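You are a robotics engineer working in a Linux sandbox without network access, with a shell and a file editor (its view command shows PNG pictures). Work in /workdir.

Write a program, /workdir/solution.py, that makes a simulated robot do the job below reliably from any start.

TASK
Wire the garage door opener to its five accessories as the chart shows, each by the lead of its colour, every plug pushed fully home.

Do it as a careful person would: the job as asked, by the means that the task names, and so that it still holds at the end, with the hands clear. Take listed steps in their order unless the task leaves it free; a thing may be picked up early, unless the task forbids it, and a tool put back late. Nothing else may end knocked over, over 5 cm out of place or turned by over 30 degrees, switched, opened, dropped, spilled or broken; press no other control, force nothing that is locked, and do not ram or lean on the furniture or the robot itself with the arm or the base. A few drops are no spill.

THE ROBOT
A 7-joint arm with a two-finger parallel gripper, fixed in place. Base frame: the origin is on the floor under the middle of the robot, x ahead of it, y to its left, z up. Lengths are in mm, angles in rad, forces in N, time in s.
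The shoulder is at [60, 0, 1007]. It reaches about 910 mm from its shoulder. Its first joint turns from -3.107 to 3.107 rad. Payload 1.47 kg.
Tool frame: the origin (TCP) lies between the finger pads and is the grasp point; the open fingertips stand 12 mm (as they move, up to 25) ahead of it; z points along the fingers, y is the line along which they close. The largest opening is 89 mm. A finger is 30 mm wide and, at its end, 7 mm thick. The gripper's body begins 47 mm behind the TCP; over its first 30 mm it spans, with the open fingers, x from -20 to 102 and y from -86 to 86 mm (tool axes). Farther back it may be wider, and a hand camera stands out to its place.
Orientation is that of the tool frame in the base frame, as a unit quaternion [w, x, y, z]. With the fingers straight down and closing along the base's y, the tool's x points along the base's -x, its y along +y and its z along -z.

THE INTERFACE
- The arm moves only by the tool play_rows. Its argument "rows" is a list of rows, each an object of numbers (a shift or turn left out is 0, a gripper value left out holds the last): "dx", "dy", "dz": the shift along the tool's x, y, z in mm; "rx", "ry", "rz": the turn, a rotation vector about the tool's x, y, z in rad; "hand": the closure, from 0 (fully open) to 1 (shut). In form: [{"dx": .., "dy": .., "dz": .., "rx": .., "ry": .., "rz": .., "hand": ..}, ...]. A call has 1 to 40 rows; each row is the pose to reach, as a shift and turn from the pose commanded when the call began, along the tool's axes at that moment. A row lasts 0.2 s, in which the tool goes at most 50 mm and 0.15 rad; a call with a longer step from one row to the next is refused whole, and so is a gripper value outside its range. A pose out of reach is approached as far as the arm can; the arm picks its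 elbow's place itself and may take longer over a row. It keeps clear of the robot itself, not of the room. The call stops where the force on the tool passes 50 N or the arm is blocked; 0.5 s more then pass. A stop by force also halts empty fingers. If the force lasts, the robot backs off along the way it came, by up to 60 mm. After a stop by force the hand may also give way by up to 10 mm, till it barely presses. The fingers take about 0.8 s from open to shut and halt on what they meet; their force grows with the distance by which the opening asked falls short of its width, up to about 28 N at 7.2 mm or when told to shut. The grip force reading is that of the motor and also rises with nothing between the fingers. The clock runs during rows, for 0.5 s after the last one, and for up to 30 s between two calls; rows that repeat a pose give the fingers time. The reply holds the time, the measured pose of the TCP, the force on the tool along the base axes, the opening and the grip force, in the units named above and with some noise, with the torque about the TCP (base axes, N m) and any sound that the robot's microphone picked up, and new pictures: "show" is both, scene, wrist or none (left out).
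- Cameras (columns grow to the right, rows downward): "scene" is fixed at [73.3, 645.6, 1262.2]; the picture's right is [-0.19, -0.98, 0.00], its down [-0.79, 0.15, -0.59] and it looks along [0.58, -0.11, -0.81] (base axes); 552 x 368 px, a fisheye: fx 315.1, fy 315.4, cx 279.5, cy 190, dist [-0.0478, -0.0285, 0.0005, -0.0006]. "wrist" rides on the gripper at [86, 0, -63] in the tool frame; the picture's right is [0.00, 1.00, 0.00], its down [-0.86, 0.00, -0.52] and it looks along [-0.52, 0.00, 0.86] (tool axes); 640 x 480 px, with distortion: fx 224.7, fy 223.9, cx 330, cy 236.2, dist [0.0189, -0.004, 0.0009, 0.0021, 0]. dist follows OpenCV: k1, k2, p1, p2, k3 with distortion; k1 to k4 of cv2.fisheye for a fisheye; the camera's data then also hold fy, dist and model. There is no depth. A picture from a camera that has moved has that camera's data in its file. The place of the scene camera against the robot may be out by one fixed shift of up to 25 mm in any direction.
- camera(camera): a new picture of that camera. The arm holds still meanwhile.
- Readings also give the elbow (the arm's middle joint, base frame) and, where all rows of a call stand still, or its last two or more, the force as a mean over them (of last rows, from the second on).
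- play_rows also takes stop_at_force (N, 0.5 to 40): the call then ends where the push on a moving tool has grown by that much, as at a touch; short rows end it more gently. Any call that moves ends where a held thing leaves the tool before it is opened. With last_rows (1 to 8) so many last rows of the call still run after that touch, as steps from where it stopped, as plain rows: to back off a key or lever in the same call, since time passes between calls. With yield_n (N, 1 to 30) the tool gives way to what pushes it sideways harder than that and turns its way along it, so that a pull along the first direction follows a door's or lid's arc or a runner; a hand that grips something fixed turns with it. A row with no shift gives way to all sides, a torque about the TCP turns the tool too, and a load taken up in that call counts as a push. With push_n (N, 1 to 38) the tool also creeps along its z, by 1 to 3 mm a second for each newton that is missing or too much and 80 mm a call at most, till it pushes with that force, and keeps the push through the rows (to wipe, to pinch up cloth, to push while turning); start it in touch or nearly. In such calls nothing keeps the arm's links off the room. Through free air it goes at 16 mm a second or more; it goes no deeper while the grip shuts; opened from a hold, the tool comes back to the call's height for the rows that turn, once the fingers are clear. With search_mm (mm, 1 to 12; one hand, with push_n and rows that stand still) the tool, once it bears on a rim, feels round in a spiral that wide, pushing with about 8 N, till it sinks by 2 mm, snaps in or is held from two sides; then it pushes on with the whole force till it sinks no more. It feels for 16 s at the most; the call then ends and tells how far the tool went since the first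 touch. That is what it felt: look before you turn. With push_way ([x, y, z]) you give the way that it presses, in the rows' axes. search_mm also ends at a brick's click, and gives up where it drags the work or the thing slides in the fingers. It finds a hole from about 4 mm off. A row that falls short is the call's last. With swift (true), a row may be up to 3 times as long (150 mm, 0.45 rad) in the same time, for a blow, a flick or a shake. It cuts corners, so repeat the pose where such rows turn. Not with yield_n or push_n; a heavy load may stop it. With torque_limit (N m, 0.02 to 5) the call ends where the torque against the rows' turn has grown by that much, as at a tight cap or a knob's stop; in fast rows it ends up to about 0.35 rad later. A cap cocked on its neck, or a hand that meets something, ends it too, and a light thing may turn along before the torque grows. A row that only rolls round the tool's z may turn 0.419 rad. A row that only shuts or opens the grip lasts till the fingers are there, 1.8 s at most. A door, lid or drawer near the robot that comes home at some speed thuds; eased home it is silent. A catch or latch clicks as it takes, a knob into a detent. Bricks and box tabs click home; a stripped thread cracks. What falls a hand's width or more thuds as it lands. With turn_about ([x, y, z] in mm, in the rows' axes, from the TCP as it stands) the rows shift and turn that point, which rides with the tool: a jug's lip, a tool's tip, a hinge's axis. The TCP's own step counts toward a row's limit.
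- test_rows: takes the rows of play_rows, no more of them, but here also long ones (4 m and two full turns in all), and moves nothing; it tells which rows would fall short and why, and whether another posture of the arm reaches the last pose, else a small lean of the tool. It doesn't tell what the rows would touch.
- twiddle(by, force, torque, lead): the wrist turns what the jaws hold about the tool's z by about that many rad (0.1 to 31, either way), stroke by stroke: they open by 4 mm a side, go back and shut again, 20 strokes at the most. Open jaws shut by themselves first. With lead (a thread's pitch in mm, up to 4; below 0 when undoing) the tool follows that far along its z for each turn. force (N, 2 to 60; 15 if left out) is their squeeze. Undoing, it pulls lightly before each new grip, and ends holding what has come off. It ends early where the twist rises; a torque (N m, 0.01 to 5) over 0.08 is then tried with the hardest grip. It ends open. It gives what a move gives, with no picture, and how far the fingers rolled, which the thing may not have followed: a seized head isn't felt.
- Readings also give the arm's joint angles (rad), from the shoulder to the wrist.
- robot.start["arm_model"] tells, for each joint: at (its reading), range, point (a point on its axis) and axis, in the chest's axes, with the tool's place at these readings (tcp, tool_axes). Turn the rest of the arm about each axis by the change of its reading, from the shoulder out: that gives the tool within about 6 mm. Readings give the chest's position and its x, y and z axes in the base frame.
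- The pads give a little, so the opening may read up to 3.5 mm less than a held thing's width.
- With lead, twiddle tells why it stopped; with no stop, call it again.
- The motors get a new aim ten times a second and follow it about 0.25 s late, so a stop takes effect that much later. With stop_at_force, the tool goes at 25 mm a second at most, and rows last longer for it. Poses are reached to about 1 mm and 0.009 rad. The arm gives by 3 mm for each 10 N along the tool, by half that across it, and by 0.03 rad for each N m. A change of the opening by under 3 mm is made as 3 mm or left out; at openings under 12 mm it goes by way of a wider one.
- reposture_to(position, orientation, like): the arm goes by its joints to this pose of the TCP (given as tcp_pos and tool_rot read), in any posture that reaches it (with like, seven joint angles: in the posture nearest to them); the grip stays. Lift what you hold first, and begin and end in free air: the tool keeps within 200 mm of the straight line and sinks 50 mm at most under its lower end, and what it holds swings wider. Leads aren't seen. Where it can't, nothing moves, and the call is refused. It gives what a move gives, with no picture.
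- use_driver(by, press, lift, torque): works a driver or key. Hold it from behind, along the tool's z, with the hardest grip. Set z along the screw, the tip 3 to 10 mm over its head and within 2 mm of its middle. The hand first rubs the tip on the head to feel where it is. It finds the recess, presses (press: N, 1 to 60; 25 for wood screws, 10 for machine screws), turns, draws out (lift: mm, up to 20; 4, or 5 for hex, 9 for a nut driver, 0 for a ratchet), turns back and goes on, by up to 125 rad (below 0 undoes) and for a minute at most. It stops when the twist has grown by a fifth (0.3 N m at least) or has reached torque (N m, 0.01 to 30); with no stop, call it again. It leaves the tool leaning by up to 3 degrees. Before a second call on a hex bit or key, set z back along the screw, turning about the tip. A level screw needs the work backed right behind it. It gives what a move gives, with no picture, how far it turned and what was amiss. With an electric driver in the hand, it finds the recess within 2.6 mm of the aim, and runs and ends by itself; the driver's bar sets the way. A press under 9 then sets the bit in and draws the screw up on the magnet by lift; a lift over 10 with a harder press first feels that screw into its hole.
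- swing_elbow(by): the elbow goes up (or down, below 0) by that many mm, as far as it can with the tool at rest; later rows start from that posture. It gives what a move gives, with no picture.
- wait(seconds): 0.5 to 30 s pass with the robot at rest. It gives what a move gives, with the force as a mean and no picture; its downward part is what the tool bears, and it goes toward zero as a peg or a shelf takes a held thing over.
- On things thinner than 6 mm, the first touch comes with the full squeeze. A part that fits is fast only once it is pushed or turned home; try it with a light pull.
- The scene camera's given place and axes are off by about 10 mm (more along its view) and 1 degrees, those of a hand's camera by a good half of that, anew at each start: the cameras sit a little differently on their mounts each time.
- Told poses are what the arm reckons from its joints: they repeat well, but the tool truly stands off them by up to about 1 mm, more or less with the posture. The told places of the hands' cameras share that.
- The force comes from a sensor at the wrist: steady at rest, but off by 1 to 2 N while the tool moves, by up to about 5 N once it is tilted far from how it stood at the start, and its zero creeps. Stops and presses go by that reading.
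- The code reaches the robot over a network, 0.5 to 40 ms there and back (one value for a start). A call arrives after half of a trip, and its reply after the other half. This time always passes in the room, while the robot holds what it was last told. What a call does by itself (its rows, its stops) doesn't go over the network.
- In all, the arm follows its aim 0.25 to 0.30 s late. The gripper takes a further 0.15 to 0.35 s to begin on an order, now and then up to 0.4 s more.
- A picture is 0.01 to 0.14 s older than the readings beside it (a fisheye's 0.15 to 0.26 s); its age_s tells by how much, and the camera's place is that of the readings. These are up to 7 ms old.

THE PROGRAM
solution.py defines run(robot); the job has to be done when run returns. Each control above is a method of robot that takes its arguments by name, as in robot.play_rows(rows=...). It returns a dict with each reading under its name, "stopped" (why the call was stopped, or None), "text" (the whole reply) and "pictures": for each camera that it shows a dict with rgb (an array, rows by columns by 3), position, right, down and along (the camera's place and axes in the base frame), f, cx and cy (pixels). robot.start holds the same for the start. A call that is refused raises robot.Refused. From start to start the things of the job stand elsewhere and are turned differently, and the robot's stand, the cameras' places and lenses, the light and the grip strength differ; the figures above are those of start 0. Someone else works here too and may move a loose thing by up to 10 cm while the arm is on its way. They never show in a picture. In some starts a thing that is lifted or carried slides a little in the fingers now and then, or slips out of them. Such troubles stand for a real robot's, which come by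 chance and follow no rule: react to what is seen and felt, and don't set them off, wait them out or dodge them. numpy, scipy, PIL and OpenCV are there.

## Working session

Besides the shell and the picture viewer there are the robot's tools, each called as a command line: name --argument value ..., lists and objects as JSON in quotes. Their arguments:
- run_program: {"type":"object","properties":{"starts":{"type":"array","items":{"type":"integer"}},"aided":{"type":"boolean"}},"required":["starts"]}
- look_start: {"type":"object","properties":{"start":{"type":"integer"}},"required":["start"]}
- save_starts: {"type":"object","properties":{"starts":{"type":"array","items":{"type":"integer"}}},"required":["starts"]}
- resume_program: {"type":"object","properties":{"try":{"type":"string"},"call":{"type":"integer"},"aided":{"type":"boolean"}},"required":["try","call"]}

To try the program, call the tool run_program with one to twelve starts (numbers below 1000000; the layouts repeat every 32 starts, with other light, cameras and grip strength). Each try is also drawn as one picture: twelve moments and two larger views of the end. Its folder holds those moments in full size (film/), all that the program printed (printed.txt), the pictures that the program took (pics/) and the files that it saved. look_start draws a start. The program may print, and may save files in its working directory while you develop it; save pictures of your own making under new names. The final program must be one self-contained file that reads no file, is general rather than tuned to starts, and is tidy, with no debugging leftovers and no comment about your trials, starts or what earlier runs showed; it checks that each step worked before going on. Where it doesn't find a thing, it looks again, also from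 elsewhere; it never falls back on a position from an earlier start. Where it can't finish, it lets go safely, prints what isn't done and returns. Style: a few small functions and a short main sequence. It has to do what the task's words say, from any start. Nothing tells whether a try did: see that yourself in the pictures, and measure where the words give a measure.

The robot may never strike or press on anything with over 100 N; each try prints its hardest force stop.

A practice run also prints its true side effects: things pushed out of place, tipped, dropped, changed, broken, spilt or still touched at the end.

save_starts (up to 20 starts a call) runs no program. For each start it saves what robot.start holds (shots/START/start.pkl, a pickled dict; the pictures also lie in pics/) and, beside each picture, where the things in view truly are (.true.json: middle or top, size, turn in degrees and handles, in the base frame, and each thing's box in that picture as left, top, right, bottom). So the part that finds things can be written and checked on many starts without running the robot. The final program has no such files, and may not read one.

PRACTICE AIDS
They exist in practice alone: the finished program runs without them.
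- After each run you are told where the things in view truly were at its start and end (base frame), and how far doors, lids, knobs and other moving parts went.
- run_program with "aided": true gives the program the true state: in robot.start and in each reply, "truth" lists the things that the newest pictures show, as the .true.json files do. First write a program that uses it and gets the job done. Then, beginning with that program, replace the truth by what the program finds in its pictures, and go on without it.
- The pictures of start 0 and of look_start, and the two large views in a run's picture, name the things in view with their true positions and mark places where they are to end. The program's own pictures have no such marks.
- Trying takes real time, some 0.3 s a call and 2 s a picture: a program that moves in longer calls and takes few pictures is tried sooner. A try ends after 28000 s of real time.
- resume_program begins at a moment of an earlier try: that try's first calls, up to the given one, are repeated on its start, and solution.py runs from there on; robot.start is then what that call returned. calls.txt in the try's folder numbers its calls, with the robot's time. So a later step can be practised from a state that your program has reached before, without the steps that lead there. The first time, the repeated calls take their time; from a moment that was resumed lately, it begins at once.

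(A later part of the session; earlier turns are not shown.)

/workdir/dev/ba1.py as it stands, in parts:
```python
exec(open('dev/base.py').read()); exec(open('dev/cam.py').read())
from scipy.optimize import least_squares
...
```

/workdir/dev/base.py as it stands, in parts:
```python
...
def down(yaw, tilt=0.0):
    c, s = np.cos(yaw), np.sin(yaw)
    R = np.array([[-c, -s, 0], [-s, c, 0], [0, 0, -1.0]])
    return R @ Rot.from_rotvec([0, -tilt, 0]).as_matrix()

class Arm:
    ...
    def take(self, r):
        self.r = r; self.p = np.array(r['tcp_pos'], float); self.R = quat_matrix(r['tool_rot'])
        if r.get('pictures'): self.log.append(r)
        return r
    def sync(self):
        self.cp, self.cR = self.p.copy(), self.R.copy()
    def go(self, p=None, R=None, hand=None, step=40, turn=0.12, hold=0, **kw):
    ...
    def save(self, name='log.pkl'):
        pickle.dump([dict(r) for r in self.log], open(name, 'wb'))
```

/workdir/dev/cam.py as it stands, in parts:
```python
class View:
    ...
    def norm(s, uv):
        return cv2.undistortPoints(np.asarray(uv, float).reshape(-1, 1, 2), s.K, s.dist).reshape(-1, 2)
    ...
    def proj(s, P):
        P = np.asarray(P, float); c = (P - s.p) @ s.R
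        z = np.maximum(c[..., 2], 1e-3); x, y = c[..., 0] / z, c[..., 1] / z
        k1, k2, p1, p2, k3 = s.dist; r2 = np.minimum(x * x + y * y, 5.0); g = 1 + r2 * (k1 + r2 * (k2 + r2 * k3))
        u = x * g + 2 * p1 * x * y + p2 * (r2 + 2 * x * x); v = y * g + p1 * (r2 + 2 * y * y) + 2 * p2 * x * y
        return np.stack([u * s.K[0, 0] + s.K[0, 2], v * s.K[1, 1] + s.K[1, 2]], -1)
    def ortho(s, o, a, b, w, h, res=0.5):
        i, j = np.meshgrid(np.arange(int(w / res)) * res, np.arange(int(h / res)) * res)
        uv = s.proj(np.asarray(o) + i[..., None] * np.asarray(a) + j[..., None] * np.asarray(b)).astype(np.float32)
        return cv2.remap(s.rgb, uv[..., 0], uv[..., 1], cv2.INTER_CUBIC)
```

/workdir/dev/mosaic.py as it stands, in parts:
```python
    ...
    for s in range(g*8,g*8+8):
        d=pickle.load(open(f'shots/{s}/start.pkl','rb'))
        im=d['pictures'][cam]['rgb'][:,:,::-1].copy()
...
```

View /workdir/view/a.png

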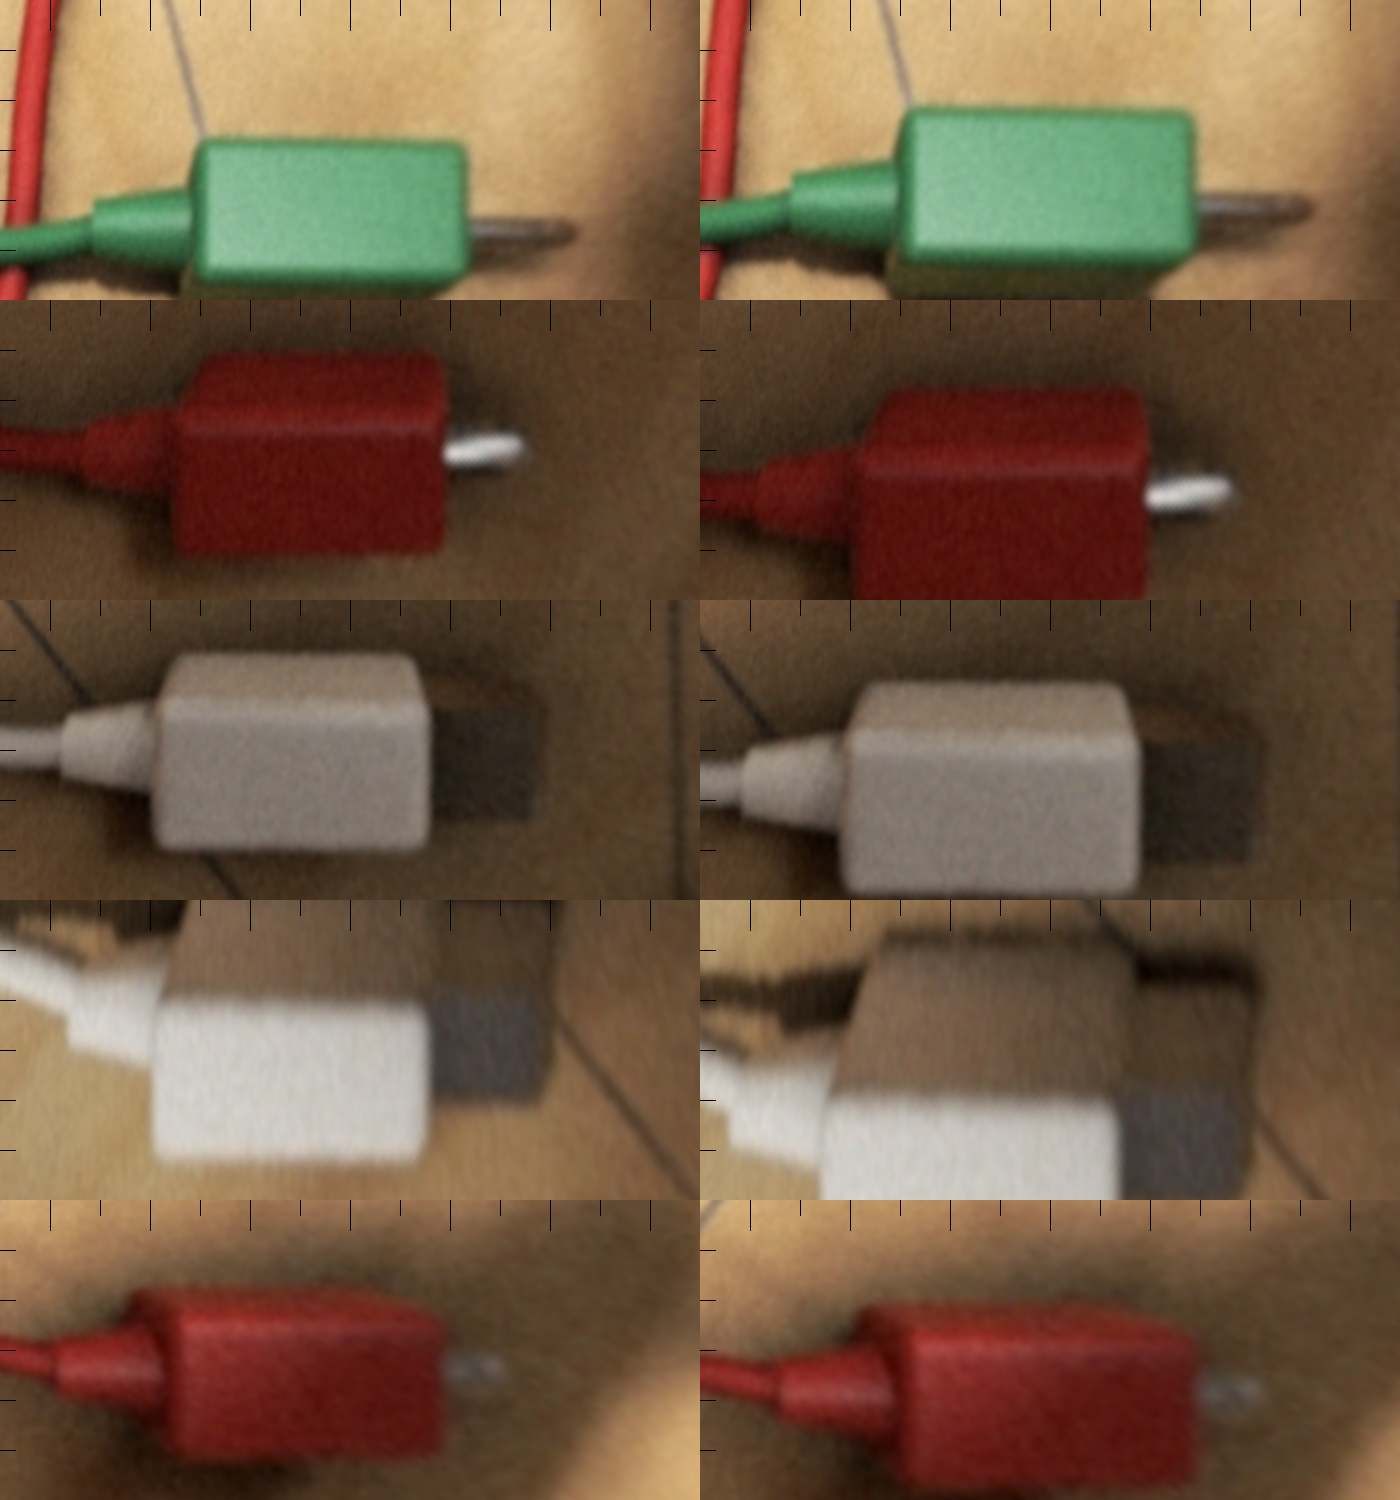

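```bash
cd /workdir && cat > dev/kin.py <<'E'
class Kin:
    def __init__(s, start):
        m = start['arm_model']; s.o = np.array(start['chest position'])
        s.q0 = np.array(m['at']); s.lim = np.array(m['range']); s.pt = np.array(m['point']) + s.o
        s.ax = np.array(m['axis']); s.ax /= np.linalg.norm(s.ax, axis=1, keepdims=True)
        s.tcp = np.array(m['tcp']) + s.o; s.R0 = Rot.from_matrix(np.array(m['tool_axes']).T).as_matrix()
    def fk(s, q):
        R, t = np.eye(3), np.zeros(3); A, P = [], []
        for a, p, M in zip(s.ax, s.pt, Rot.from_rotvec(s.ax * (q - s.q0)[:, None]).as_matrix()):
            A.append(R @ a); P.append(R @ p + t)
            t = t + R @ (p - M @ p); R = R @ M
        p = R @ s.tcp + t; A, P = np.array(A), np.array(P)
        return p, R @ s.R0, np.r_[np.cross(A, p - P).T / 300, A.T], P
    def ik(s, p, R, q, pull=None, n=60):
        q = np.array(q, float)
        for i in range(n):
            p1, R1, J, _ = s.fk(q)
            e = np.r_[(p - p1) / 300, Rot.from_matrix(R @ R1.T).as_rotvec()]
            Ji = J.T @ np.linalg.inv(J @ J.T + 1e-4 * np.eye(6)); dq = Ji @ e
            if pull is not None and i < n - 8: dq += (np.eye(7) - Ji @ J) @ pull(q)
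            q += dq * min(1, 0.3 / (abs(dq).max() + 1e-9))
        return q, np.linalg.norm(e) * 300
E
cat > dev/t.py <<'E'
exec(open('dev/base.py').read()); exec(open('dev/kin.py').read())
np.set_printoptions(precision=2,suppress=True,linewidth=200)
L=pickle.load(open('runs/004_start0/log.pkl','rb'))
K=Kin(L[0])
for r in L[1:14:3]: print(K.fk(np.array(r['joint angles']))[0]-r['tcp_pos'],end=' ')
print()
def family(p,R,q):
    q,e=K.ik(p,R,q); out=[]
    if e>1: print('fail',e); return
    prev=None
    for i in range(400):
        _,_,J,P=K.fk(q); n=np.linalg.svd(J)[2][-1]
        if prev is None: n*=np.sign((K.fk(q+0.01*n)[3][3]-P[3])[1])*-1
        elif n@prev<0: n=-n
        prev=n; q,e=K.ik(p,R,q+0.05*n,n=3)
        if i%8==0: print('   ',q,P[3])
        if P[3][2]<1000: break
for p,yaw in (((560,-134,805),0),((450,-150,765),0.65),((380,-150,765),0.65),((560,150,805),0),((520,500,765),0.65)):
    b=np.arctan2(p[1],p[0]-60)
    print(p,yaw); family(np.array(p,float),down(yaw,0.26),[b-0.3,0.3,0.3,2.3,0,0.5,-np.pi+b-yaw])
E
python3 dev/t.py
```

```text
[ 0.39 -0.13 -0.05] [-0.31  0.74 -0.07] [-0.31  0.41 -0.21] [ 0.   -0.12  0.15] [-0.4   0.43  0.34] 
(560, -134, 805) 0
    [-0.6   0.31  0.31  2.29 -0.05  0.32 -3.41] [ 182.09  -60.44 1271.9 ]
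    [-0.82  0.34  0.52  2.28 -0.25  0.33 -3.26] [ 175.52  -82.04 1269.02]
    [-1.03  0.4   0.72  2.27 -0.47  0.36 -3.1 ] [ 167.76 -106.85 1263.32]
    [-1.21  0.49  0.9   2.24 -0.71  0.42 -2.93] [ 158.07 -136.46 1252.94]
    [-1.37  0.62  1.07  2.21 -0.94  0.53 -2.78] [ 145.72 -172.03 1234.54]
    [-1.48  0.8   1.23  2.19 -1.15  0.69 -2.66] [ 131.07 -212.23 1203.49]
    [-1.56  1.03  1.37  2.17 -1.34  0.89 -2.59] [ 116.91 -250.92 1156.96]
    [-1.59  1.27  1.49  2.16 -1.51  1.12 -2.56] [ 107.12 -279.92 1096.92]
    [-1.6   1.53  1.61  2.16 -1.66  1.36 -2.56] [ 104.37 -293.58 1028.79]
(450, -150, 765) 0.65
    [-0.96  0.23  0.54  2.53  0.38  0.31 -4.59] [ 146.05  -73.01 1282.69]
    [-1.2   0.27  0.75  2.54  0.19  0.29 -4.45] [ 136.18  -91.64 1280.01]
    [-1.4   0.33  0.9   2.55 -0.06  0.29 -4.27] [ 124.17 -113.48 1274.84]
    [-1.54  0.41  1.01  2.54 -0.33  0.31 -4.07] [ 110.11 -138.04 1266.16]
    [-1.67  0.52  1.09  2.51 -0.62  0.36 -3.86] [  93.23 -165.72 1252.27]
    [-1.77  0.66  1.18  2.48 -0.89  0.46 -3.67] [  71.79 -197.63 1229.53]
    [-1.86  0.86  1.28  2.45 -1.12  0.63 -3.52] [  45.45 -232.45 1192.63]
    [-1.93  1.1   1.37  2.43 -1.31  0.84 -3.43] [  18.57 -263.82 1138.76]
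    [-1.97  1.36  1.45  2.42 -1.46  1.08 -3.39] [  -2.04 -284.06 1071.13]
    [-1.99  1.63  1.52  2.42 -1.59  1.33 -3.37] [ -11.7  -288.73  996.17]
(380, -150, 765) 0.65
    [-1.06  0.06  0.59  2.72  0.67  0.33 -4.9 ] [ 115.35  -38.13 1297.22]
    [-1.35  0.07  0.87  2.72  0.62  0.32 -4.86] [ 111.79  -43.95 1297.05]
    [-1.62  0.1   1.12  2.73  0.52  0.29 -4.79] [ 105.66  -53.72 1296.43]
    [-1.84  0.17  1.3   2.75  0.3   0.26 -4.63] [  93.7   -72.   1294.09]
    [-1.95  0.25  1.35  2.76  0.    0.25 -4.42] [  77.9   -94.99 1288.77]
    [-2.01  0.34  1.34  2.75 -0.31  0.27 -4.19] [  61.47 -118.04 1280.5 ]
    [-2.06  0.45  1.33  2.72 -0.62  0.32 -3.97] [  42.46 -143.12 1267.65]
    [-2.11  0.6   1.34  2.69 -0.9   0.42 -3.77] [  17.39 -172.62 1245.97]
    [-2.16  0.81  1.38  2.66 -1.14  0.59 -3.61] [ -15.19 -205.77 1208.77]
    [-2.21  1.06  1.42  2.63 -1.32  0.81 -3.51] [ -49.24 -235.63 1152.7 ]
    [-2.25  1.33  1.46  2.62 -1.46  1.06 -3.46] [ -75.38 -254.42 1081.82]
    [-2.27  1.61  1.5   2.62 -1.57  1.32 -3.45] [ -87.83 -258.37 1003.09]
(560, 150, 805) 0
    [ 0.13  0.31  0.16  2.26 -0.35  0.35 -2.55] [ 195.     29.08 1270.94]
    [-0.11  0.33  0.39  2.24 -0.52  0.38 -2.43] [ 201.81    7.78 1268.84]
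    [-0.34  0.38  0.62  2.22 -0.7   0.43 -2.3 ] [ 209.38  -16.77 1264.17]
    [-0.55  0.47  0.84  2.2  -0.89  0.52 -2.18] [ 218.29  -46.97 1254.92]
    [-0.72  0.6   1.05  2.18 -1.08  0.64 -2.07] [ 228.97  -84.69 1237.21]
    [-0.85  0.79  1.23  2.16 -1.27  0.82 -1.98] [ 241.06 -127.9  1205.91]
    [-0.93  1.02  1.39  2.15 -1.44  1.03 -1.94] [ 253.06 -168.53 1158.69]
    [-0.96  1.27  1.51  2.14 -1.6   1.27 -1.93] [ 263.19 -197.59 1098.3 ]
    [-0.96  1.53  1.63  2.15 -1.75  1.5  -1.95] [ 270.14 -209.6  1030.3 ]
(520, 500, 765) 0.65
    [ 0.7   0.81  0.16  1.55 -0.3   0.55 -2.76] [ 240.94  169.73 1171.75]
    [ 0.54  0.85  0.37  1.53 -0.55  0.6  -2.61] [ 263.76  148.54 1165.46]
    [ 0.38  0.92  0.58  1.51 -0.79  0.68 -2.49] [ 286.5   126.64 1153.1 ]
    [ 0.24  1.02  0.81  1.49 -1.03  0.8  -2.39] [ 308.53  104.56 1133.41]
    [ 0.13  1.15  1.03  1.47 -1.26  0.94 -2.32] [ 328.29   83.82 1105.28]
    [ 0.05  1.32  1.25  1.46 -1.48  1.11 -2.29] [ 343.49   66.88 1068.72]
    [ 0.01  1.51  1.46  1.46 -1.69  1.29 -2.29] [ 351.73   56.43 1025.53]
```

```bash
cd /workdir && cat > dev/e2.py <<'E'
def brief(tag, a):
    r = a.r
    print(tag, 't', r['t'], 'p', a.p, 'F', r.get('mean force', r['contact_force']), 'T', r['ft_torque'], 'w', r['gripper_width'], r['gripper_force'], 'stop', r['stopped'], {k: v for k, v in r.items() if k not in ('stopped', 'text', 't', 'tcp_pos', 'tool_rot', 'contact_force', 'mean force', 'ft_torque', 'gripper_width', 'gripper_force', 'joint angles', 'elbow', "joints allow a turn about the tool's z of", 'chest position', 'chest axes', 'truth', 'pictures')})
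def plugs(a, c):
    return [(t['centre'], t['yaw'], t['tilt']) for t in a.r.get('truth', []) if t['name'] == c + ' plug']
def run(robot):
    a = Arm(robot); T = 0.26
    try:
        a.go([400, 300, 1000], down(0), hand=0)
        for y, yaw, tilt, z, x in ((250, 0, 0.3, 860, 480), (330, -0.6, 0.3, 860, 490), (400, 0.5, 0.3, 860, 490), (450, 0, 0.0, 880, 470), (480, 0, 0.55, 870, 480)):
            a.go([x, y, z], down(yaw, tilt), hold=2, show='wrist')
        for c, ang, port in (((500, 525), 5, 339.5), (None, None, 549.5)):
            if c is None:
                a.go([470, 520, 900], down(0, 0), hold=2, show='both'); P = plugs(a, 'yellow'); print(P)
                p = min(P, key=lambda q: q[0][2]); c = p[0][:2]; ang = p[1] + 90
            yaw = np.radians(ang); d = np.array([np.cos(yaw), np.sin(yaw), 0]); R = down(yaw, T)
            front = np.r_[c, 747.5] + 14 * d
            g = front - 23 * d - R[:, 2] * 17
            a.go(g + [0, 0, 60], R, hand=0.66, hold=2, show='wrist'); brief('hover', a)
            a.go(g + [0, 0, 10], R, hold=1); brief('low', a)
            a.go(g - [0, 0, 4], R, step=2, stop_at_force=3); brief('touch', a)
            a.go(a.p + [0, 0, 1.5], R, hold=1); brief('up', a)
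            a.go(hand=1, hold=2, show='wrist'); brief('grip', a); print(plugs(a, 'yellow'))
            off = a.R.T @ (front - a.p); print('front in tool', off)
            a.go(a.cp + [0, 0, 50], R, step=20, hold=2, show='both'); brief('lift', a); print(plugs(a, 'yellow'))
            R = down(0, T); P = np.array([582, port, 790.0])
            a.go(P - [40, 0, 0] - R @ off, R, step=20, hold=2, show='both'); brief('standoff', a); print(plugs(a, 'yellow'))
            a.go(P - [17, 0, 0] - R @ off, R, step=10, hold=2, show='wrist'); brief('near', a)
            a.go(P - [-2, 0, 0] - R @ off, R, step=1.5, stop_at_force=4, show='wrist'); brief('push', a); print('gap', P - a.p - a.R @ off, plugs(a, 'yellow'))
            r = a.take(robot.play_rows(rows=[{}] * 5, push_n=25, search_mm=4, push_way=list(R.T @ [1, 0, 0]), show='both')); a.sync()
            brief('search', a); print(r['text']); print('gap', P - a.p - a.R @ off, plugs(a, 'yellow'))
            a.go(a.p - [1, 0, 0], hold=3); brief('relax', a)
            a.go(hand=0.7, hold=2, show='wrist'); brief('open', a); print(plugs(a, 'yellow'))
            a.go(a.cp - R[:, 2] * 60, step=20, hold=2, show='both'); brief('away', a); print(plugs(a, 'yellow'))
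    finally:
        a.save()
E
cat dev/base.py dev/e2.py > solution.py
```

```text
(no output)
```

run_program --starts '[0]' --aided true

```text
start 0: the program ran to its end; ended at 64 s after 33 calls; force stops 0; side effects: none; picture: runs/005_start0/film.png
truly, at the start (base frame, mm): yellow lead middle [393.0, 542.0, 743.0]; yellow plug middle [500.0, 525.0, 747.0], turned -85.0 degrees; yellow plug middle [495.0, 577.0, 747.0], turned -85.0 degrees; blue lead middle [404.0, 201.0, 743.0]; blue plug middle [510.0, 215.0, 747.0], turned -96.0 degrees; blue plug middle [504.0, 163.0, 747.0], turned -97.0 degrees; white lead middle [368.0, 283.0, 744.0]; white plug middle [466.0, 327.0, 747.0], turned -51.0 degrees; white plug middle [434.0, 367.0, 747.0], turned -51.0 degrees; red lead middle [361.0, 22.0, 744.0]; red plug middle [427.0, 101.0, 747.0], turned -55.0 degrees; red plug middle [465.0, 60.0, 747.0], turned -56.0 degrees; green lead middle [323.0, -5.0, 743.0]; green plug middle [436.0, -21.0, 748.0], turned -109.0 degrees; green plug middle [404.0, -67.0, 747.0], turned -112.0 degrees
truly, at the end (base frame, mm): yellow lead middle [475.0, 445.0, 766.0]; yellow plug middle [570.0, 340.0, 790.0], turned -91.0 degrees; yellow plug middle [570.0, 550.0, 790.0], turned -90.0 degrees; blue lead middle [404.0, 201.0, 743.0]; blue plug middle [510.0, 215.0, 747.0], turned -96.0 degrees; blue plug middle [504.0, 163.0, 747.0], turned -97.0 degrees; white lead middle [371.0, 287.0, 744.0]; white plug middle [466.0, 327.0, 747.0], turned -51.0 degrees; white plug middle [440.0, 375.0, 747.0], turned -52.0 degrees; red lead middle [361.0, 22.0, 744.0]; red plug middle [427.0, 101.0, 747.0], turned -55.0 degrees; red plug middle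 [465.0, 60.0, 747.0], turned -56.0 degrees; green lead middle [323.0, -5.0, 743.0]; green plug middle [436.0, -21.0, 748.0], turned -109.0 degrees; green plug middle [404.0, -67.0, 747.0], turned -112.0 degrees; wiring chart middle [889.0, 623.0, 873.0], turned -85.0 degrees
STOP stopped in row 9: the force on the tool changed by as much as was asked; the commanded pose now lies on the row's line, as far along as the tool got
push t 55.4 p [547.7 550.4 811.4] F [-0.2, 0.4, 0.1] T [0.02, -0.06, 0.03] w 15.2 28.2 stop stopped in row 9: the force on the tool changed by as much as was asked; the commanded pose now lies on the row's line, as far along as the tool got {'stopped in row 9': "the force on the tool changed by as much as was asked; the commanded pose now lies on the row's line, as far along as the tool got"}
gap [ 6.61935958 -0.95541027 -0.23168809] [([570.0, 340.0, 790.0], -91.0, 90), ([561.0, 550.0, 790.0], -90.0, 90)]
search t 59.2 p [558.  551.8 813. ] F [-10.61, -2.34, 2.67] T [-0.01, -0.11, 0.03] w 15.2 28.3 stop stopped in row 5: it sank and bears again, or is held from two sides; the commanded pose is now the measured one {'out of reach, approached as far as the arm can': 'row 5 (row 5: the arm is stretched; short by 0.0 mm and 0.0 rad)', 'the tool went since the first touch': [6.7, 1.4, 1.5], 'stopped in row 5': 'it sank and bears again, or is held from two sides; the commanded pose is now the measured one'}
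t: 59.2
tcp_pos: [558.0, 551.8, 813.0]
tool_rot: [0.097, 0.003, 0.995, -0.026]
contact_force: [-2.0, -1.0, 0.3]
mean force: [-10.61, -2.34, 2.67]
ft_torque: [-0.01, -0.11, 0.03]
gripper_width: 15.2
gripper_force: 28.3
joint angles: [0.812, 1.3, 0.344, 0.469, -0.532, 1.333, -2.126]
elbow: [251.0, 227.2, 1037.0]
out of reach, approached as far as the arm can: row 5 (row 5: the arm is stretched; short by 0.0 mm and 0.0 rad)
joints allow a turn about the tool's z of: [5.236, -0.873]
the tool went since the first touch: [6.7, 1.4, 1.5]
chest position: [0.0, -0.1, 1007.2]
chest axes: [[1.0, -0.0002, 0.0], [0.0002, 1.0, 0.0], [0.0, 0.0, 1.0]]
stopped in row 5: it sank and bears again, or is held from two sides; the commanded pose is now the measured one
gap [-2.20548257 -0.94149653 -0.07085905] [([570.0, 340.0, 790.0], -91.0, 90), ([570.0, 550.0, 791.0], -91.0, 88)]
relax t 60.6 p [557.9 551.9 812.9] F [0.37, -0.65, -0.28] T [-0.01, -0.14, 0.03] w 15.2 28.0 stop None {}
open t 62.2 p [557.  551.9 812.9] F [0.14, -0.34, -0.17] T [0.01, -0.04, 0.0] w 26.8 0.1 stop None {}
[([570.0, 340.0, 790.0], -91.0, 90), ([570.0, 550.0, 790.0], -90.0, 89)]
away t 63.8 p [541.4 551.5 870.7] F [-0.32, -0.05, 0.02] T [-0.03, -0.03, 0.0] w 26.8 0.1 stop None {}
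[([570.0, 340.0, 790.0], -91.0, 90), ([570.0, 550.0, 790.0], -90.0, 89)]
```

```bash
cd /workdir; grep -v '^STOP' runs/005_start0/printed.txt | head -48 | sed -e 's/stop stopped in row.*//' -e 's/stop None {}//' | cut -c1-220; python3 - <<'E'
import pickle,cv2,numpy as np
L=pickle.load(open('runs/005_start0/log.pkl','rb'))
print([ (i,r['t']) for i,r in enumerate(L)])
ims=[L[i]['pictures']['wrist']['rgb'][:,:,::-1] for i in (6,7,9,11,12,15)]
cv2.imwrite('view/a.png',np.vstack([np.hstack(ims[:3]),np.hstack(ims[3:])]))
E
```

```text
hover t 14.3 p [486.2 524.  823.7] F [-0.13, 0.19, -0.31] T [0.05, -0.02, 0.01] w 29.6 0.0 
low t 15.6 p [486.2 523.3 773. ] F [0.0, -0.1, 0.0] T [0.02, 0.0, 0.0] w 29.6 0.1 
touch t 17.1 p [486.5 523.8 768.1] F [-0.3, -0.3, 0.2] T [0.04, -0.02, 0.01] w 29.6 0.1 
up t 18.1 p [486.7 524.  769.1] F [0.0, -0.1, 0.2] T [0.02, 0.02, 0.01] w 29.6 0.0 
grip t 19.9 p [486.7 524.  769.1] F [-0.14, -0.14, 0.16] T [0.01, 0.0, 0.01] w 14.8 27.8 
[([500.0, 525.0, 748.0], -85.0, 90), ([495.0, 577.0, 747.0], -85.0, 90)]
front in tool [-20.83972852  -0.16613667  27.92044735]
lift t 21.5 p [486.3 523.7 820. ] F [-0.28, -0.08, -0.12] T [0.01, -0.03, 0.0] w 14.8 28.2 
[([500.0, 525.0, 798.0], -85.0, 90), ([495.0, 577.0, 747.0], -85.0, 90)]
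standoff t 24.5 p [515.4 339.4 811.6] F [-0.16, -0.16, -0.24] T [0.0, -0.02, 0.0] w 14.8 28.2 
[([528.0, 339.0, 790.0], -90.0, 90), ([496.0, 568.0, 747.0], -32.0, 90)]
near t 26.1 p [538.  339.6 812. ] F [-0.1, 0.0, -0.08] T [-0.01, -0.05, 0.0] w 14.8 28.1 
push t 28.7 p [549.4 340.  811.5] F [0.5, 0.9, -0.6] T [0.03, -0.03, 0.04] w 14.8 27.8 
gap [ 5.35503417 -0.38077185  0.21568299] [([562.0, 340.0, 790.0], -90.0, 90), ([496.0, 565.0, 747.0], -27.0, 90)]
search t 31.9 p [558.6 341.1 813.1] F [-12.15, -1.1, 2.92] T [0.04, -0.06, 0.01] w 14.8 28.1 
t: 31.9
tcp_pos: [558.6, 341.1, 813.1]
tool_rot: [0.098, 0.005, 0.995, -0.015]
contact_force: [-0.8, 0.5, -0.4]
mean force: [-12.15, -1.1, 2.92]
ft_torque: [0.04, -0.06, 0.01]
gripper_width: 14.8
gripper_force: 28.1
joint angles: [0.681, 0.543, -0.052, 1.806, -0.188, 0.661, -2.351]
elbow: [213.9, 121.0, 1231.0]
joints allow a turn about the tool's z of: [6.109, -1.047]
the tool went since the first touch: [7.9, 1.1, 1.1]
chest position: [0.0, -0.0, 1007.2]
chest axes: [[1.0, -0.0001, 0.0], [0.0001, 1.0, 0.0], [0.0, 0.0, 1.0]]
stopped in row 5: it sank and bears again, or is held from two sides; the commanded pose is now the measured one
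gap [-2.4777227  -0.42695067  0.19894181] [([570.0, 340.0, 791.0], -91.0, 88), ([495.0, 563.0, 747.0], -24.0, 90)]
relax t 33.3 p [558.6 341.1 813. ] F [-0.93, 0.21, -0.23] T [0.03, -0.11, 0.02] w 14.8 27.9 
open t 34.9 p [558.1 340.7 812.7] F [-0.17, -0.01, -0.05] T [0.0, -0.02, 0.01] w 26.8 0.0 
[([570.0, 340.0, 791.0], -91.0, 89), ([495.0, 563.0, 747.0], -24.0, 90)]
away t 36.5 p [542.2 340.9 871. ] F [-0.35, -0.31, 0.19] T [0.03, -0.04, 0.01] w 26.8 0.0 
[([570.0, 340.0, 791.0], -91.0, 89), ([495.0, 563.0, 747.0], -24.0, 90)]
[([570.0, 340.0, 791.0], -91.0, 89), ([495.0, 563.0, 747.0], -24.0, 90)]
hover t 41.5 p [490.  550.1 823.4] F [-0.04, -0.21, 0.34] T [0.07, 0.02, 0.01] w 30.0 0.0 
low t 42.7 p [489.8 550.5 773.6] F [0.1, -0.3, 0.1] T [0.04, 0.02, 0.01] w 30.0 0.1 
touch t 44.4 p [489.5 550.5 768.1] F [0.0, -0.4, 0.8] T [0.02, 0.02, 0.0] w 30.0 0.1 
up t 45.4 p [489.6 550.5 768.7] F [-0.1, -0.3, 0.2] T [0.04, -0.01, 0.0] w 30.0 0.1 
grip t 47.0 p [489.5 550.5 768.7] F [-0.01, -0.4, 0.38] T [0.03, 0.01, -0.01] w 15.2 27.9 
[([570.0, 340.0, 791.0], -91.0, 89), ([495.0, 563.0, 748.0], -24.0, 90)]
front in tool [-21.28413069   0.10481972  27.59154122]
lift t 48.6 p [490.2 550.9 819.7] F [-0.01, -0.53, -0.04] T [0.04, 0.04, 0.01] w 15.2 27.9 
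[([570.0, 340.0, 790.0], -91.0, 89), ([496.0, 563.0, 798.0], -24.0, 90)]
standoff t 51.6 p [515.1 549.6 810.5] F [-0.06, -0.17, -0.2] T [0.01, 0.0, 0.01] w 15.2 27.6 
[([570.0, 340.0, 790.0], -90.0, 89), ([529.0, 549.0, 789.0], -90.0, 90)]
[(0, 0.0), (1, 3.8), (2, 5.8), (3, 8.8), (4, 10.8), (5, 12.8), (6, 14.3), (7, 19.9), (8, 21.5), (9, 24.5), (10, 26.1), (11, 28.7), (12, 31.9), (13, 34.9), (14, 36.5), (15, 38.5), (16, 41.5), (17, 47.0), (18, 48.6), (19, 51.6), (20, 53.2), (21, 55.4), (22, 59.2), (23, 62.2), (24, 63.8)]
```

View /workdir/view/a.png

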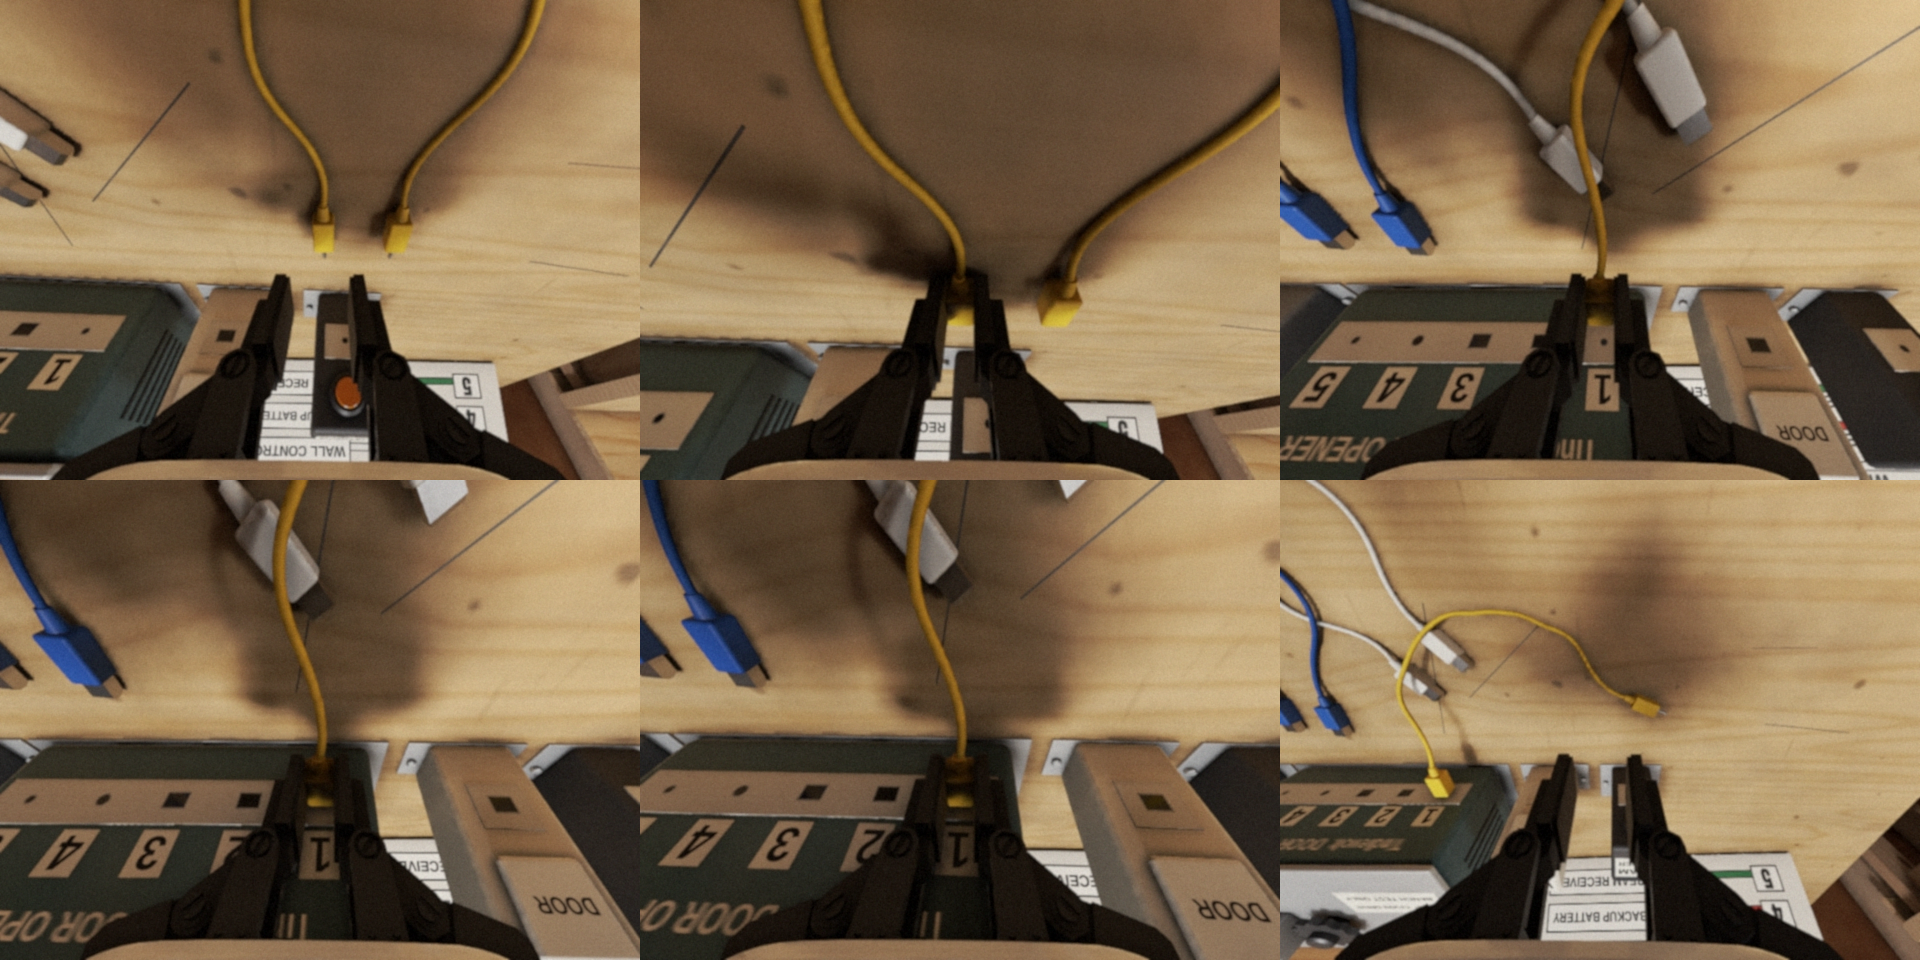

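```bash
cd /workdir && cat > dev/row.py <<'E'
UP = np.array([0, 0, 1.0])
def axes(yaw):
    return np.array([np.cos(yaw), np.sin(yaw), 0]), np.array([-np.sin(yaw), np.cos(yaw), 0])

def sample(view, image, P):
    uv = view.proj(P).astype(np.float32)
    return cv2.remap(image, uv[..., 0], uv[..., 1], cv2.INTER_LINEAR)

def find_opener(view, port_z=790, step=2.5):
    grey = np.log(cv2.GaussianBlur(view.rgb.astype(np.float32).mean(2), (0, 0), 0.8) + 10)
    levels = np.array([-26, -9, 9, 21, 35, 46])
    u = np.arange(-117.5, 118, step)
    strip = abs(u) < 112.5; labels = abs((u + 22.5) % 45 - 22.5) < 10
    pattern = np.array([0 * u, strip, strip, labels & strip, labels & strip, 0 * u], np.float32)
    ahead, side = np.arange(250, 900, step), np.arange(-650, 650, step)
    best = (-1,)
    for yaw in np.radians(np.arange(-45, 91, 2.5)):
        n, l = axes(yaw)
        P = ahead[:, None, None, None] * n + (port_z + levels)[:, None, None] * UP + side[:, None] * l
        score = cv2.matchTemplate(sample(view, grey, P.reshape(-1, len(side), 3)), pattern, cv2.TM_CCOEFF_NORMED)[::len(levels)]
        i, j = np.unravel_index(score.argmax(), score.shape)
        if score[i, j] > best[0]:
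            best = (score[i, j], ahead[i] * n + side[j + len(u) // 2] * l + port_z * UP, yaw)
    return best
E
cat > dev/t.py <<'E'
exec(open('dev/base.py').read()); exec(open('dev/cam.py').read()); exec(open('dev/row.py').read())
np.set_printoptions(precision=0,suppress=True,linewidth=200)
ims=[];out={}
for s in range(32):
    v=View(pickle.load(open(f'shots/{s}/start.pkl','rb'))); t=time.time()
    sc,o,yaw=find_opener(v); n,l=axes(yaw); out[s]=(sc,o,yaw)
    S=o+300*l-25*n; R=o-378*l-25*n
    print(s,round(float(sc),2),o,round(np.degrees(yaw)),'sender',S[:2],round(np.hypot(S[0]-60,S[1])),'recv',R[:2],round(np.hypot(R[0]-60,R[1])),round(time.time()-t,1))
    im=v.ortho(o+360*l+50*UP,-l,-UP,800,90,1.0); cv2.putText(im,str(s),(0,20),0,.7,(255,0,0),2)
    for u in (300,200,0,-190,-287,-378): cv2.line(im,(360-u,70),(360-u,90),(255,0,0),1)
    ims.append(im)
cv2.imwrite('view/a.png',np.hstack([np.vstack(ims[:16]),np.vstack(ims[16:])])[:,:,::-1])
pickle.dump(out,open('dev/rows.pkl','wb'))
E
python3 dev/t.py
```

```text
0 0.96 [-332.  320.  790.] 90 sender [-632.  295.] 753 recv [ 46. 295.] 295 3.4
1 1.0 [-424.  542.  790.] 85 sender [-725.  543.] 955 recv [-50. 484.] 496 3.1
2 0.88 [345. 553. 790.] 45 sender [115. 748.] 750 recv [594. 268.] 598 3.5
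3 0.9 [632. 195. 790.] 0 sender [608. 495.] 738 recv [ 608. -183.] 577 3.4
4 0.88 [343. 548. 790.] 45 sender [113. 742.] 744 recv [593. 263.] 594 2.9
5 0.87 [592. 248. 790.] 0 sender [568. 548.] 747 recv [ 568. -130.] 524 3.4
6 1.0 [-199.  660.  790.] 70 sender [-489.  739.] 921 recv [148. 507.] 515 3.2
7 1.0 [-362.  445.  790.] 68 sender [-649.  537.] 889 recv [-23. 277.] 289 3.5
8 1.0 [-486.  394.  790.] 88 sender [-787.  382.] 929 recv [-109.  353.] 391 3.1
9 1.0 [-255.  442.  790.] 65 sender [-537.  546.] 809 recv [ 77. 259.] 260 3.2
10 0.96 [-337.  329.  790.] 82 sender [-638.  344.] 778 recv [ 34. 255.] 257 3.5
11 1.0 [-468.  331.  790.] 82 sender [-769.  346.] 898 recv [-97. 257.] 301 3.2
12 0.89 [373. 451. 790.] 45 sender [143. 645.] 651 recv [623. 166.] 587 3.4
13 0.9 [582. 200. 790.] 0 sender [558. 500.] 705 recv [ 558. -178.] 528 3.4
14 1.0 [-448.  280.  790.] 90 sender [-748.  255.] 847 recv [-70. 255.] 286 3.4
15 1.0 [-252.  395.  790.] 90 sender [-552.  370.] 716 recv [126. 370.] 376 3.3
16 1.0 [-346.  323.  790.] 82 sender [-647.  337.] 783 recv [ 26. 249.] 251 3.4
17 1.0 [-380.  299.  790.] 88 sender [-681.  287.] 794 recv [ -3. 258.] 266 3.5
18 0.96 [-420.  518.  790.] 90 sender [-720.  492.] 922 recv [-42. 492.] 503 3.7
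19 0.96 [-329.  442.  790.] 70 sender [-619.  521.] 856 recv [ 18. 289.] 292 3.7
20 0.96 [-269.  307.  790.] 88 sender [-570.  295.] 696 recv [107. 266.] 270 3.6
21 0.91 [377. 521. 790.] 45 sender [147. 716.] 721 recv [626. 237.] 614 3.4
22 1.0 [-209.  459.  790.] 58 sender [-475.  599.] 803 recv [ 97. 235.] 238 3.6
23 1.0 [-390.  290.  790.] 90 sender [-690.  265.] 795 recv [-12. 265.] 275 3.3
24 1.0 [-458.  328.  790.] 90 sender [-758.  302.] 872 recv [-80. 302.] 333 3.3
25 1.0 [-398.  456.  790.] 75 sender [-694.  510.] 910 recv [-39. 334.] 349 3.5
26 0.96 [-485.  390.  790.] 90 sender [-785.  365.] 920 recv [-107.  365.] 401 3.6
27 0.89 [575. 140. 790.] 0 sender [550. 440.] 659 recv [ 550. -238.] 545 3.3
28 1.0 [163. 485. 790.] 85 sender [-138.  486.] 525 recv [537. 427.] 641 3.6
29 1.0 [163. 303. 790.] 68 sender [-123.  395.] 435 recv [503. 135.] 463 3.5
30 1.0 [-294.  814.  790.] 75 sender [-591.  867.] 1084 recv [ 64. 692.] 692 3.4
31 0.91 [331. 479. 790.] 45 sender [101. 674.] 675 recv [580. 194.] 555 3.3
```

View /workdir/view/a.png

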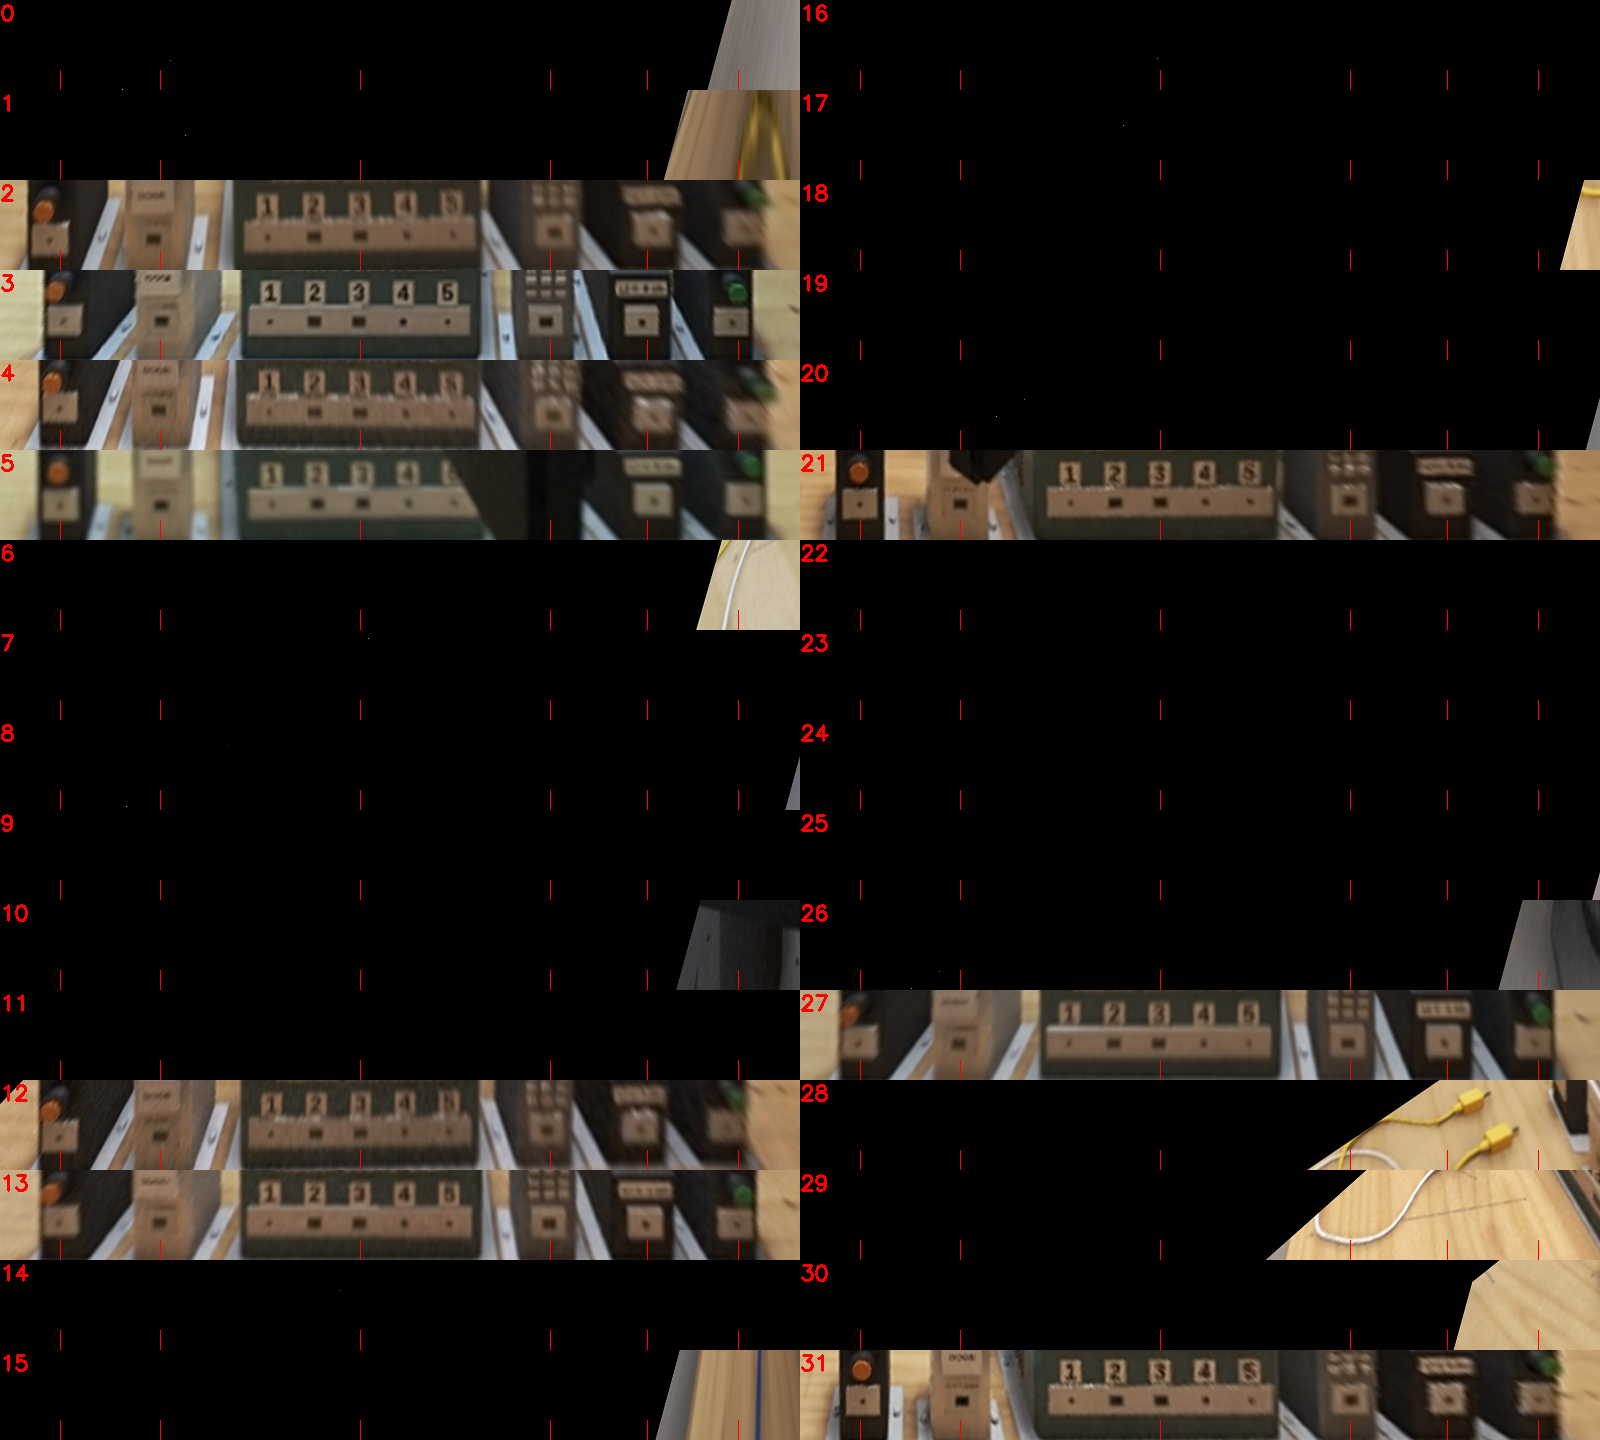

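```bash
cd /workdir && python3 - <<'E'
s=open('dev/row.py').read()
s=s.replace("""        score = cv2.matchTemplate(sample(view, grey, P.reshape(-1, len(side), 3)), pattern, cv2.TM_CCOEFF_NORMED)[::len(levels)]
""","""        score = correlate(sample(view, grey, P.reshape(-1, len(side), 3)), pattern)[::len(levels)]
""")
s=s.replace("def find_opener","""def correlate(image, pattern, floor=0.15):
    pattern = np.float32((pattern - pattern.mean()) / pattern.std() / pattern.size)
    box = np.full_like(pattern, 1 / pattern.size)
    fit, mean, power = (cv2.matchTemplate(a, b, cv2.TM_CCORR) for a, b in ((image, pattern), (image, box), (image ** 2, box)))
    return fit / np.sqrt(np.maximum(power - mean ** 2, 0) + floor ** 2)

def find_opener""")
open('dev/row.py','w').write(s)
E
python3 dev/t.py
```

```text
0 0.82 [595. 248. 790.] 0 sender [570. 548.] 748 recv [ 570. -130.] 526 3.8
1 0.76 [348. 483. 790.] 45 sender [118. 677.] 680 recv [598. 198.] 573 3.8
2 0.78 [341. 553. 790.] 45 sender [111. 748.] 750 recv [591. 268.] 595 3.8
3 0.81 [632. 195. 790.] 0 sender [608. 495.] 738 recv [ 608. -183.] 577 4.2
4 0.77 [343. 548. 790.] 45 sender [113. 742.] 744 recv [593. 263.] 594 4.0
5 0.79 [590. 248. 790.] 0 sender [565. 548.] 745 recv [ 565. -130.] 522 3.6
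6 0.81 [414. 548. 790.] 45 sender [184. 742.] 753 recv [663. 263.] 658 3.8
7 0.79 [585. 155. 790.] 0 sender [560. 455.] 676 recv [ 560. -223.] 547 3.9
8 0.82 [630. 198. 790.] 0 sender [605. 498.] 738 recv [ 605. -180.] 574 3.8
9 0.42 [288. -60. 790.] 0 sender [262. 240.] 314 recv [ 262. -438.] 483 3.9
10 0.76 [339. 477. 790.] 45 sender [110. 672.] 674 recv [589. 192.] 563 3.7
11 0.81 [585. 150. 790.] 0 sender [560. 450.] 673 recv [ 560. -228.] 550 3.6
12 0.79 [373. 451. 790.] 45 sender [143. 645.] 651 recv [623. 166.] 587 3.8
13 0.81 [582. 200. 790.] 0 sender [558. 500.] 705 recv [ 558. -178.] 528 3.9
14 0.79 [378. 523. 790.] 45 sender [148. 718.] 723 recv [628. 238.] 616 4.1
15 0.82 [371. 527. 790.] 45 sender [141. 721.] 726 recv [621. 242.] 611 4.2
16 0.74 [341. 493. 790.] 45 sender [111. 688.] 690 recv [591. 208.] 570 4.0
17 0.81 [632. 202. 790.] 0 sender [608. 502.] 743 recv [ 608. -176.] 575 3.2
18 0.81 [380. 447. 790.] 45 sender [150. 642.] 648 recv [630. 162.] 592 2.8
19 0.77 [369. 514. 790.] 45 sender [140. 709.] 713 recv [619. 229.] 604 2.7
20 0.81 [578. 242. 790.] 0 sender [552. 542.] 733 recv [ 552. -136.] 511 2.7
21 0.82 [377. 521. 790.] 45 sender [147. 716.] 721 recv [626. 237.] 614 2.6
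22 0.47 [380. 444. 790.] 45 sender [150. 638.] 645 recv [630. 159.] 591 2.7
23 0.81 [384. 454. 790.] 45 sender [154. 649.] 656 recv [633. 169.] 598 2.9
24 0.82 [345. 557. 790.] 45 sender [115. 751.] 753 recv [594. 272.] 600 2.8
25 0.77 [368. 509. 790.] 45 sender [138. 704.] 708 recv [617. 224.] 601 2.9
26 0.79 [408. 490. 790.] 45 sender [179. 684.] 694 recv [658. 205.] 632 2.7
27 0.8 [575. 140. 790.] 0 sender [550. 440.] 659 recv [ 550. -238.] 545 3.0
28 0.74 [588. 210. 790.] 0 sender [562. 510.] 716 recv [ 562. -168.] 530 2.9
29 0.8 [580. 150. 790.] 0 sender [555. 450.] 669 recv [ 555. -228.] 545 2.8
30 0.81 [375. 523. 790.] 45 sender [145. 718.] 723 recv [624. 238.] 613 2.7
31 0.83 [331. 479. 790.] 45 sender [101. 674.] 675 recv [580. 194.] 555 2.6
```

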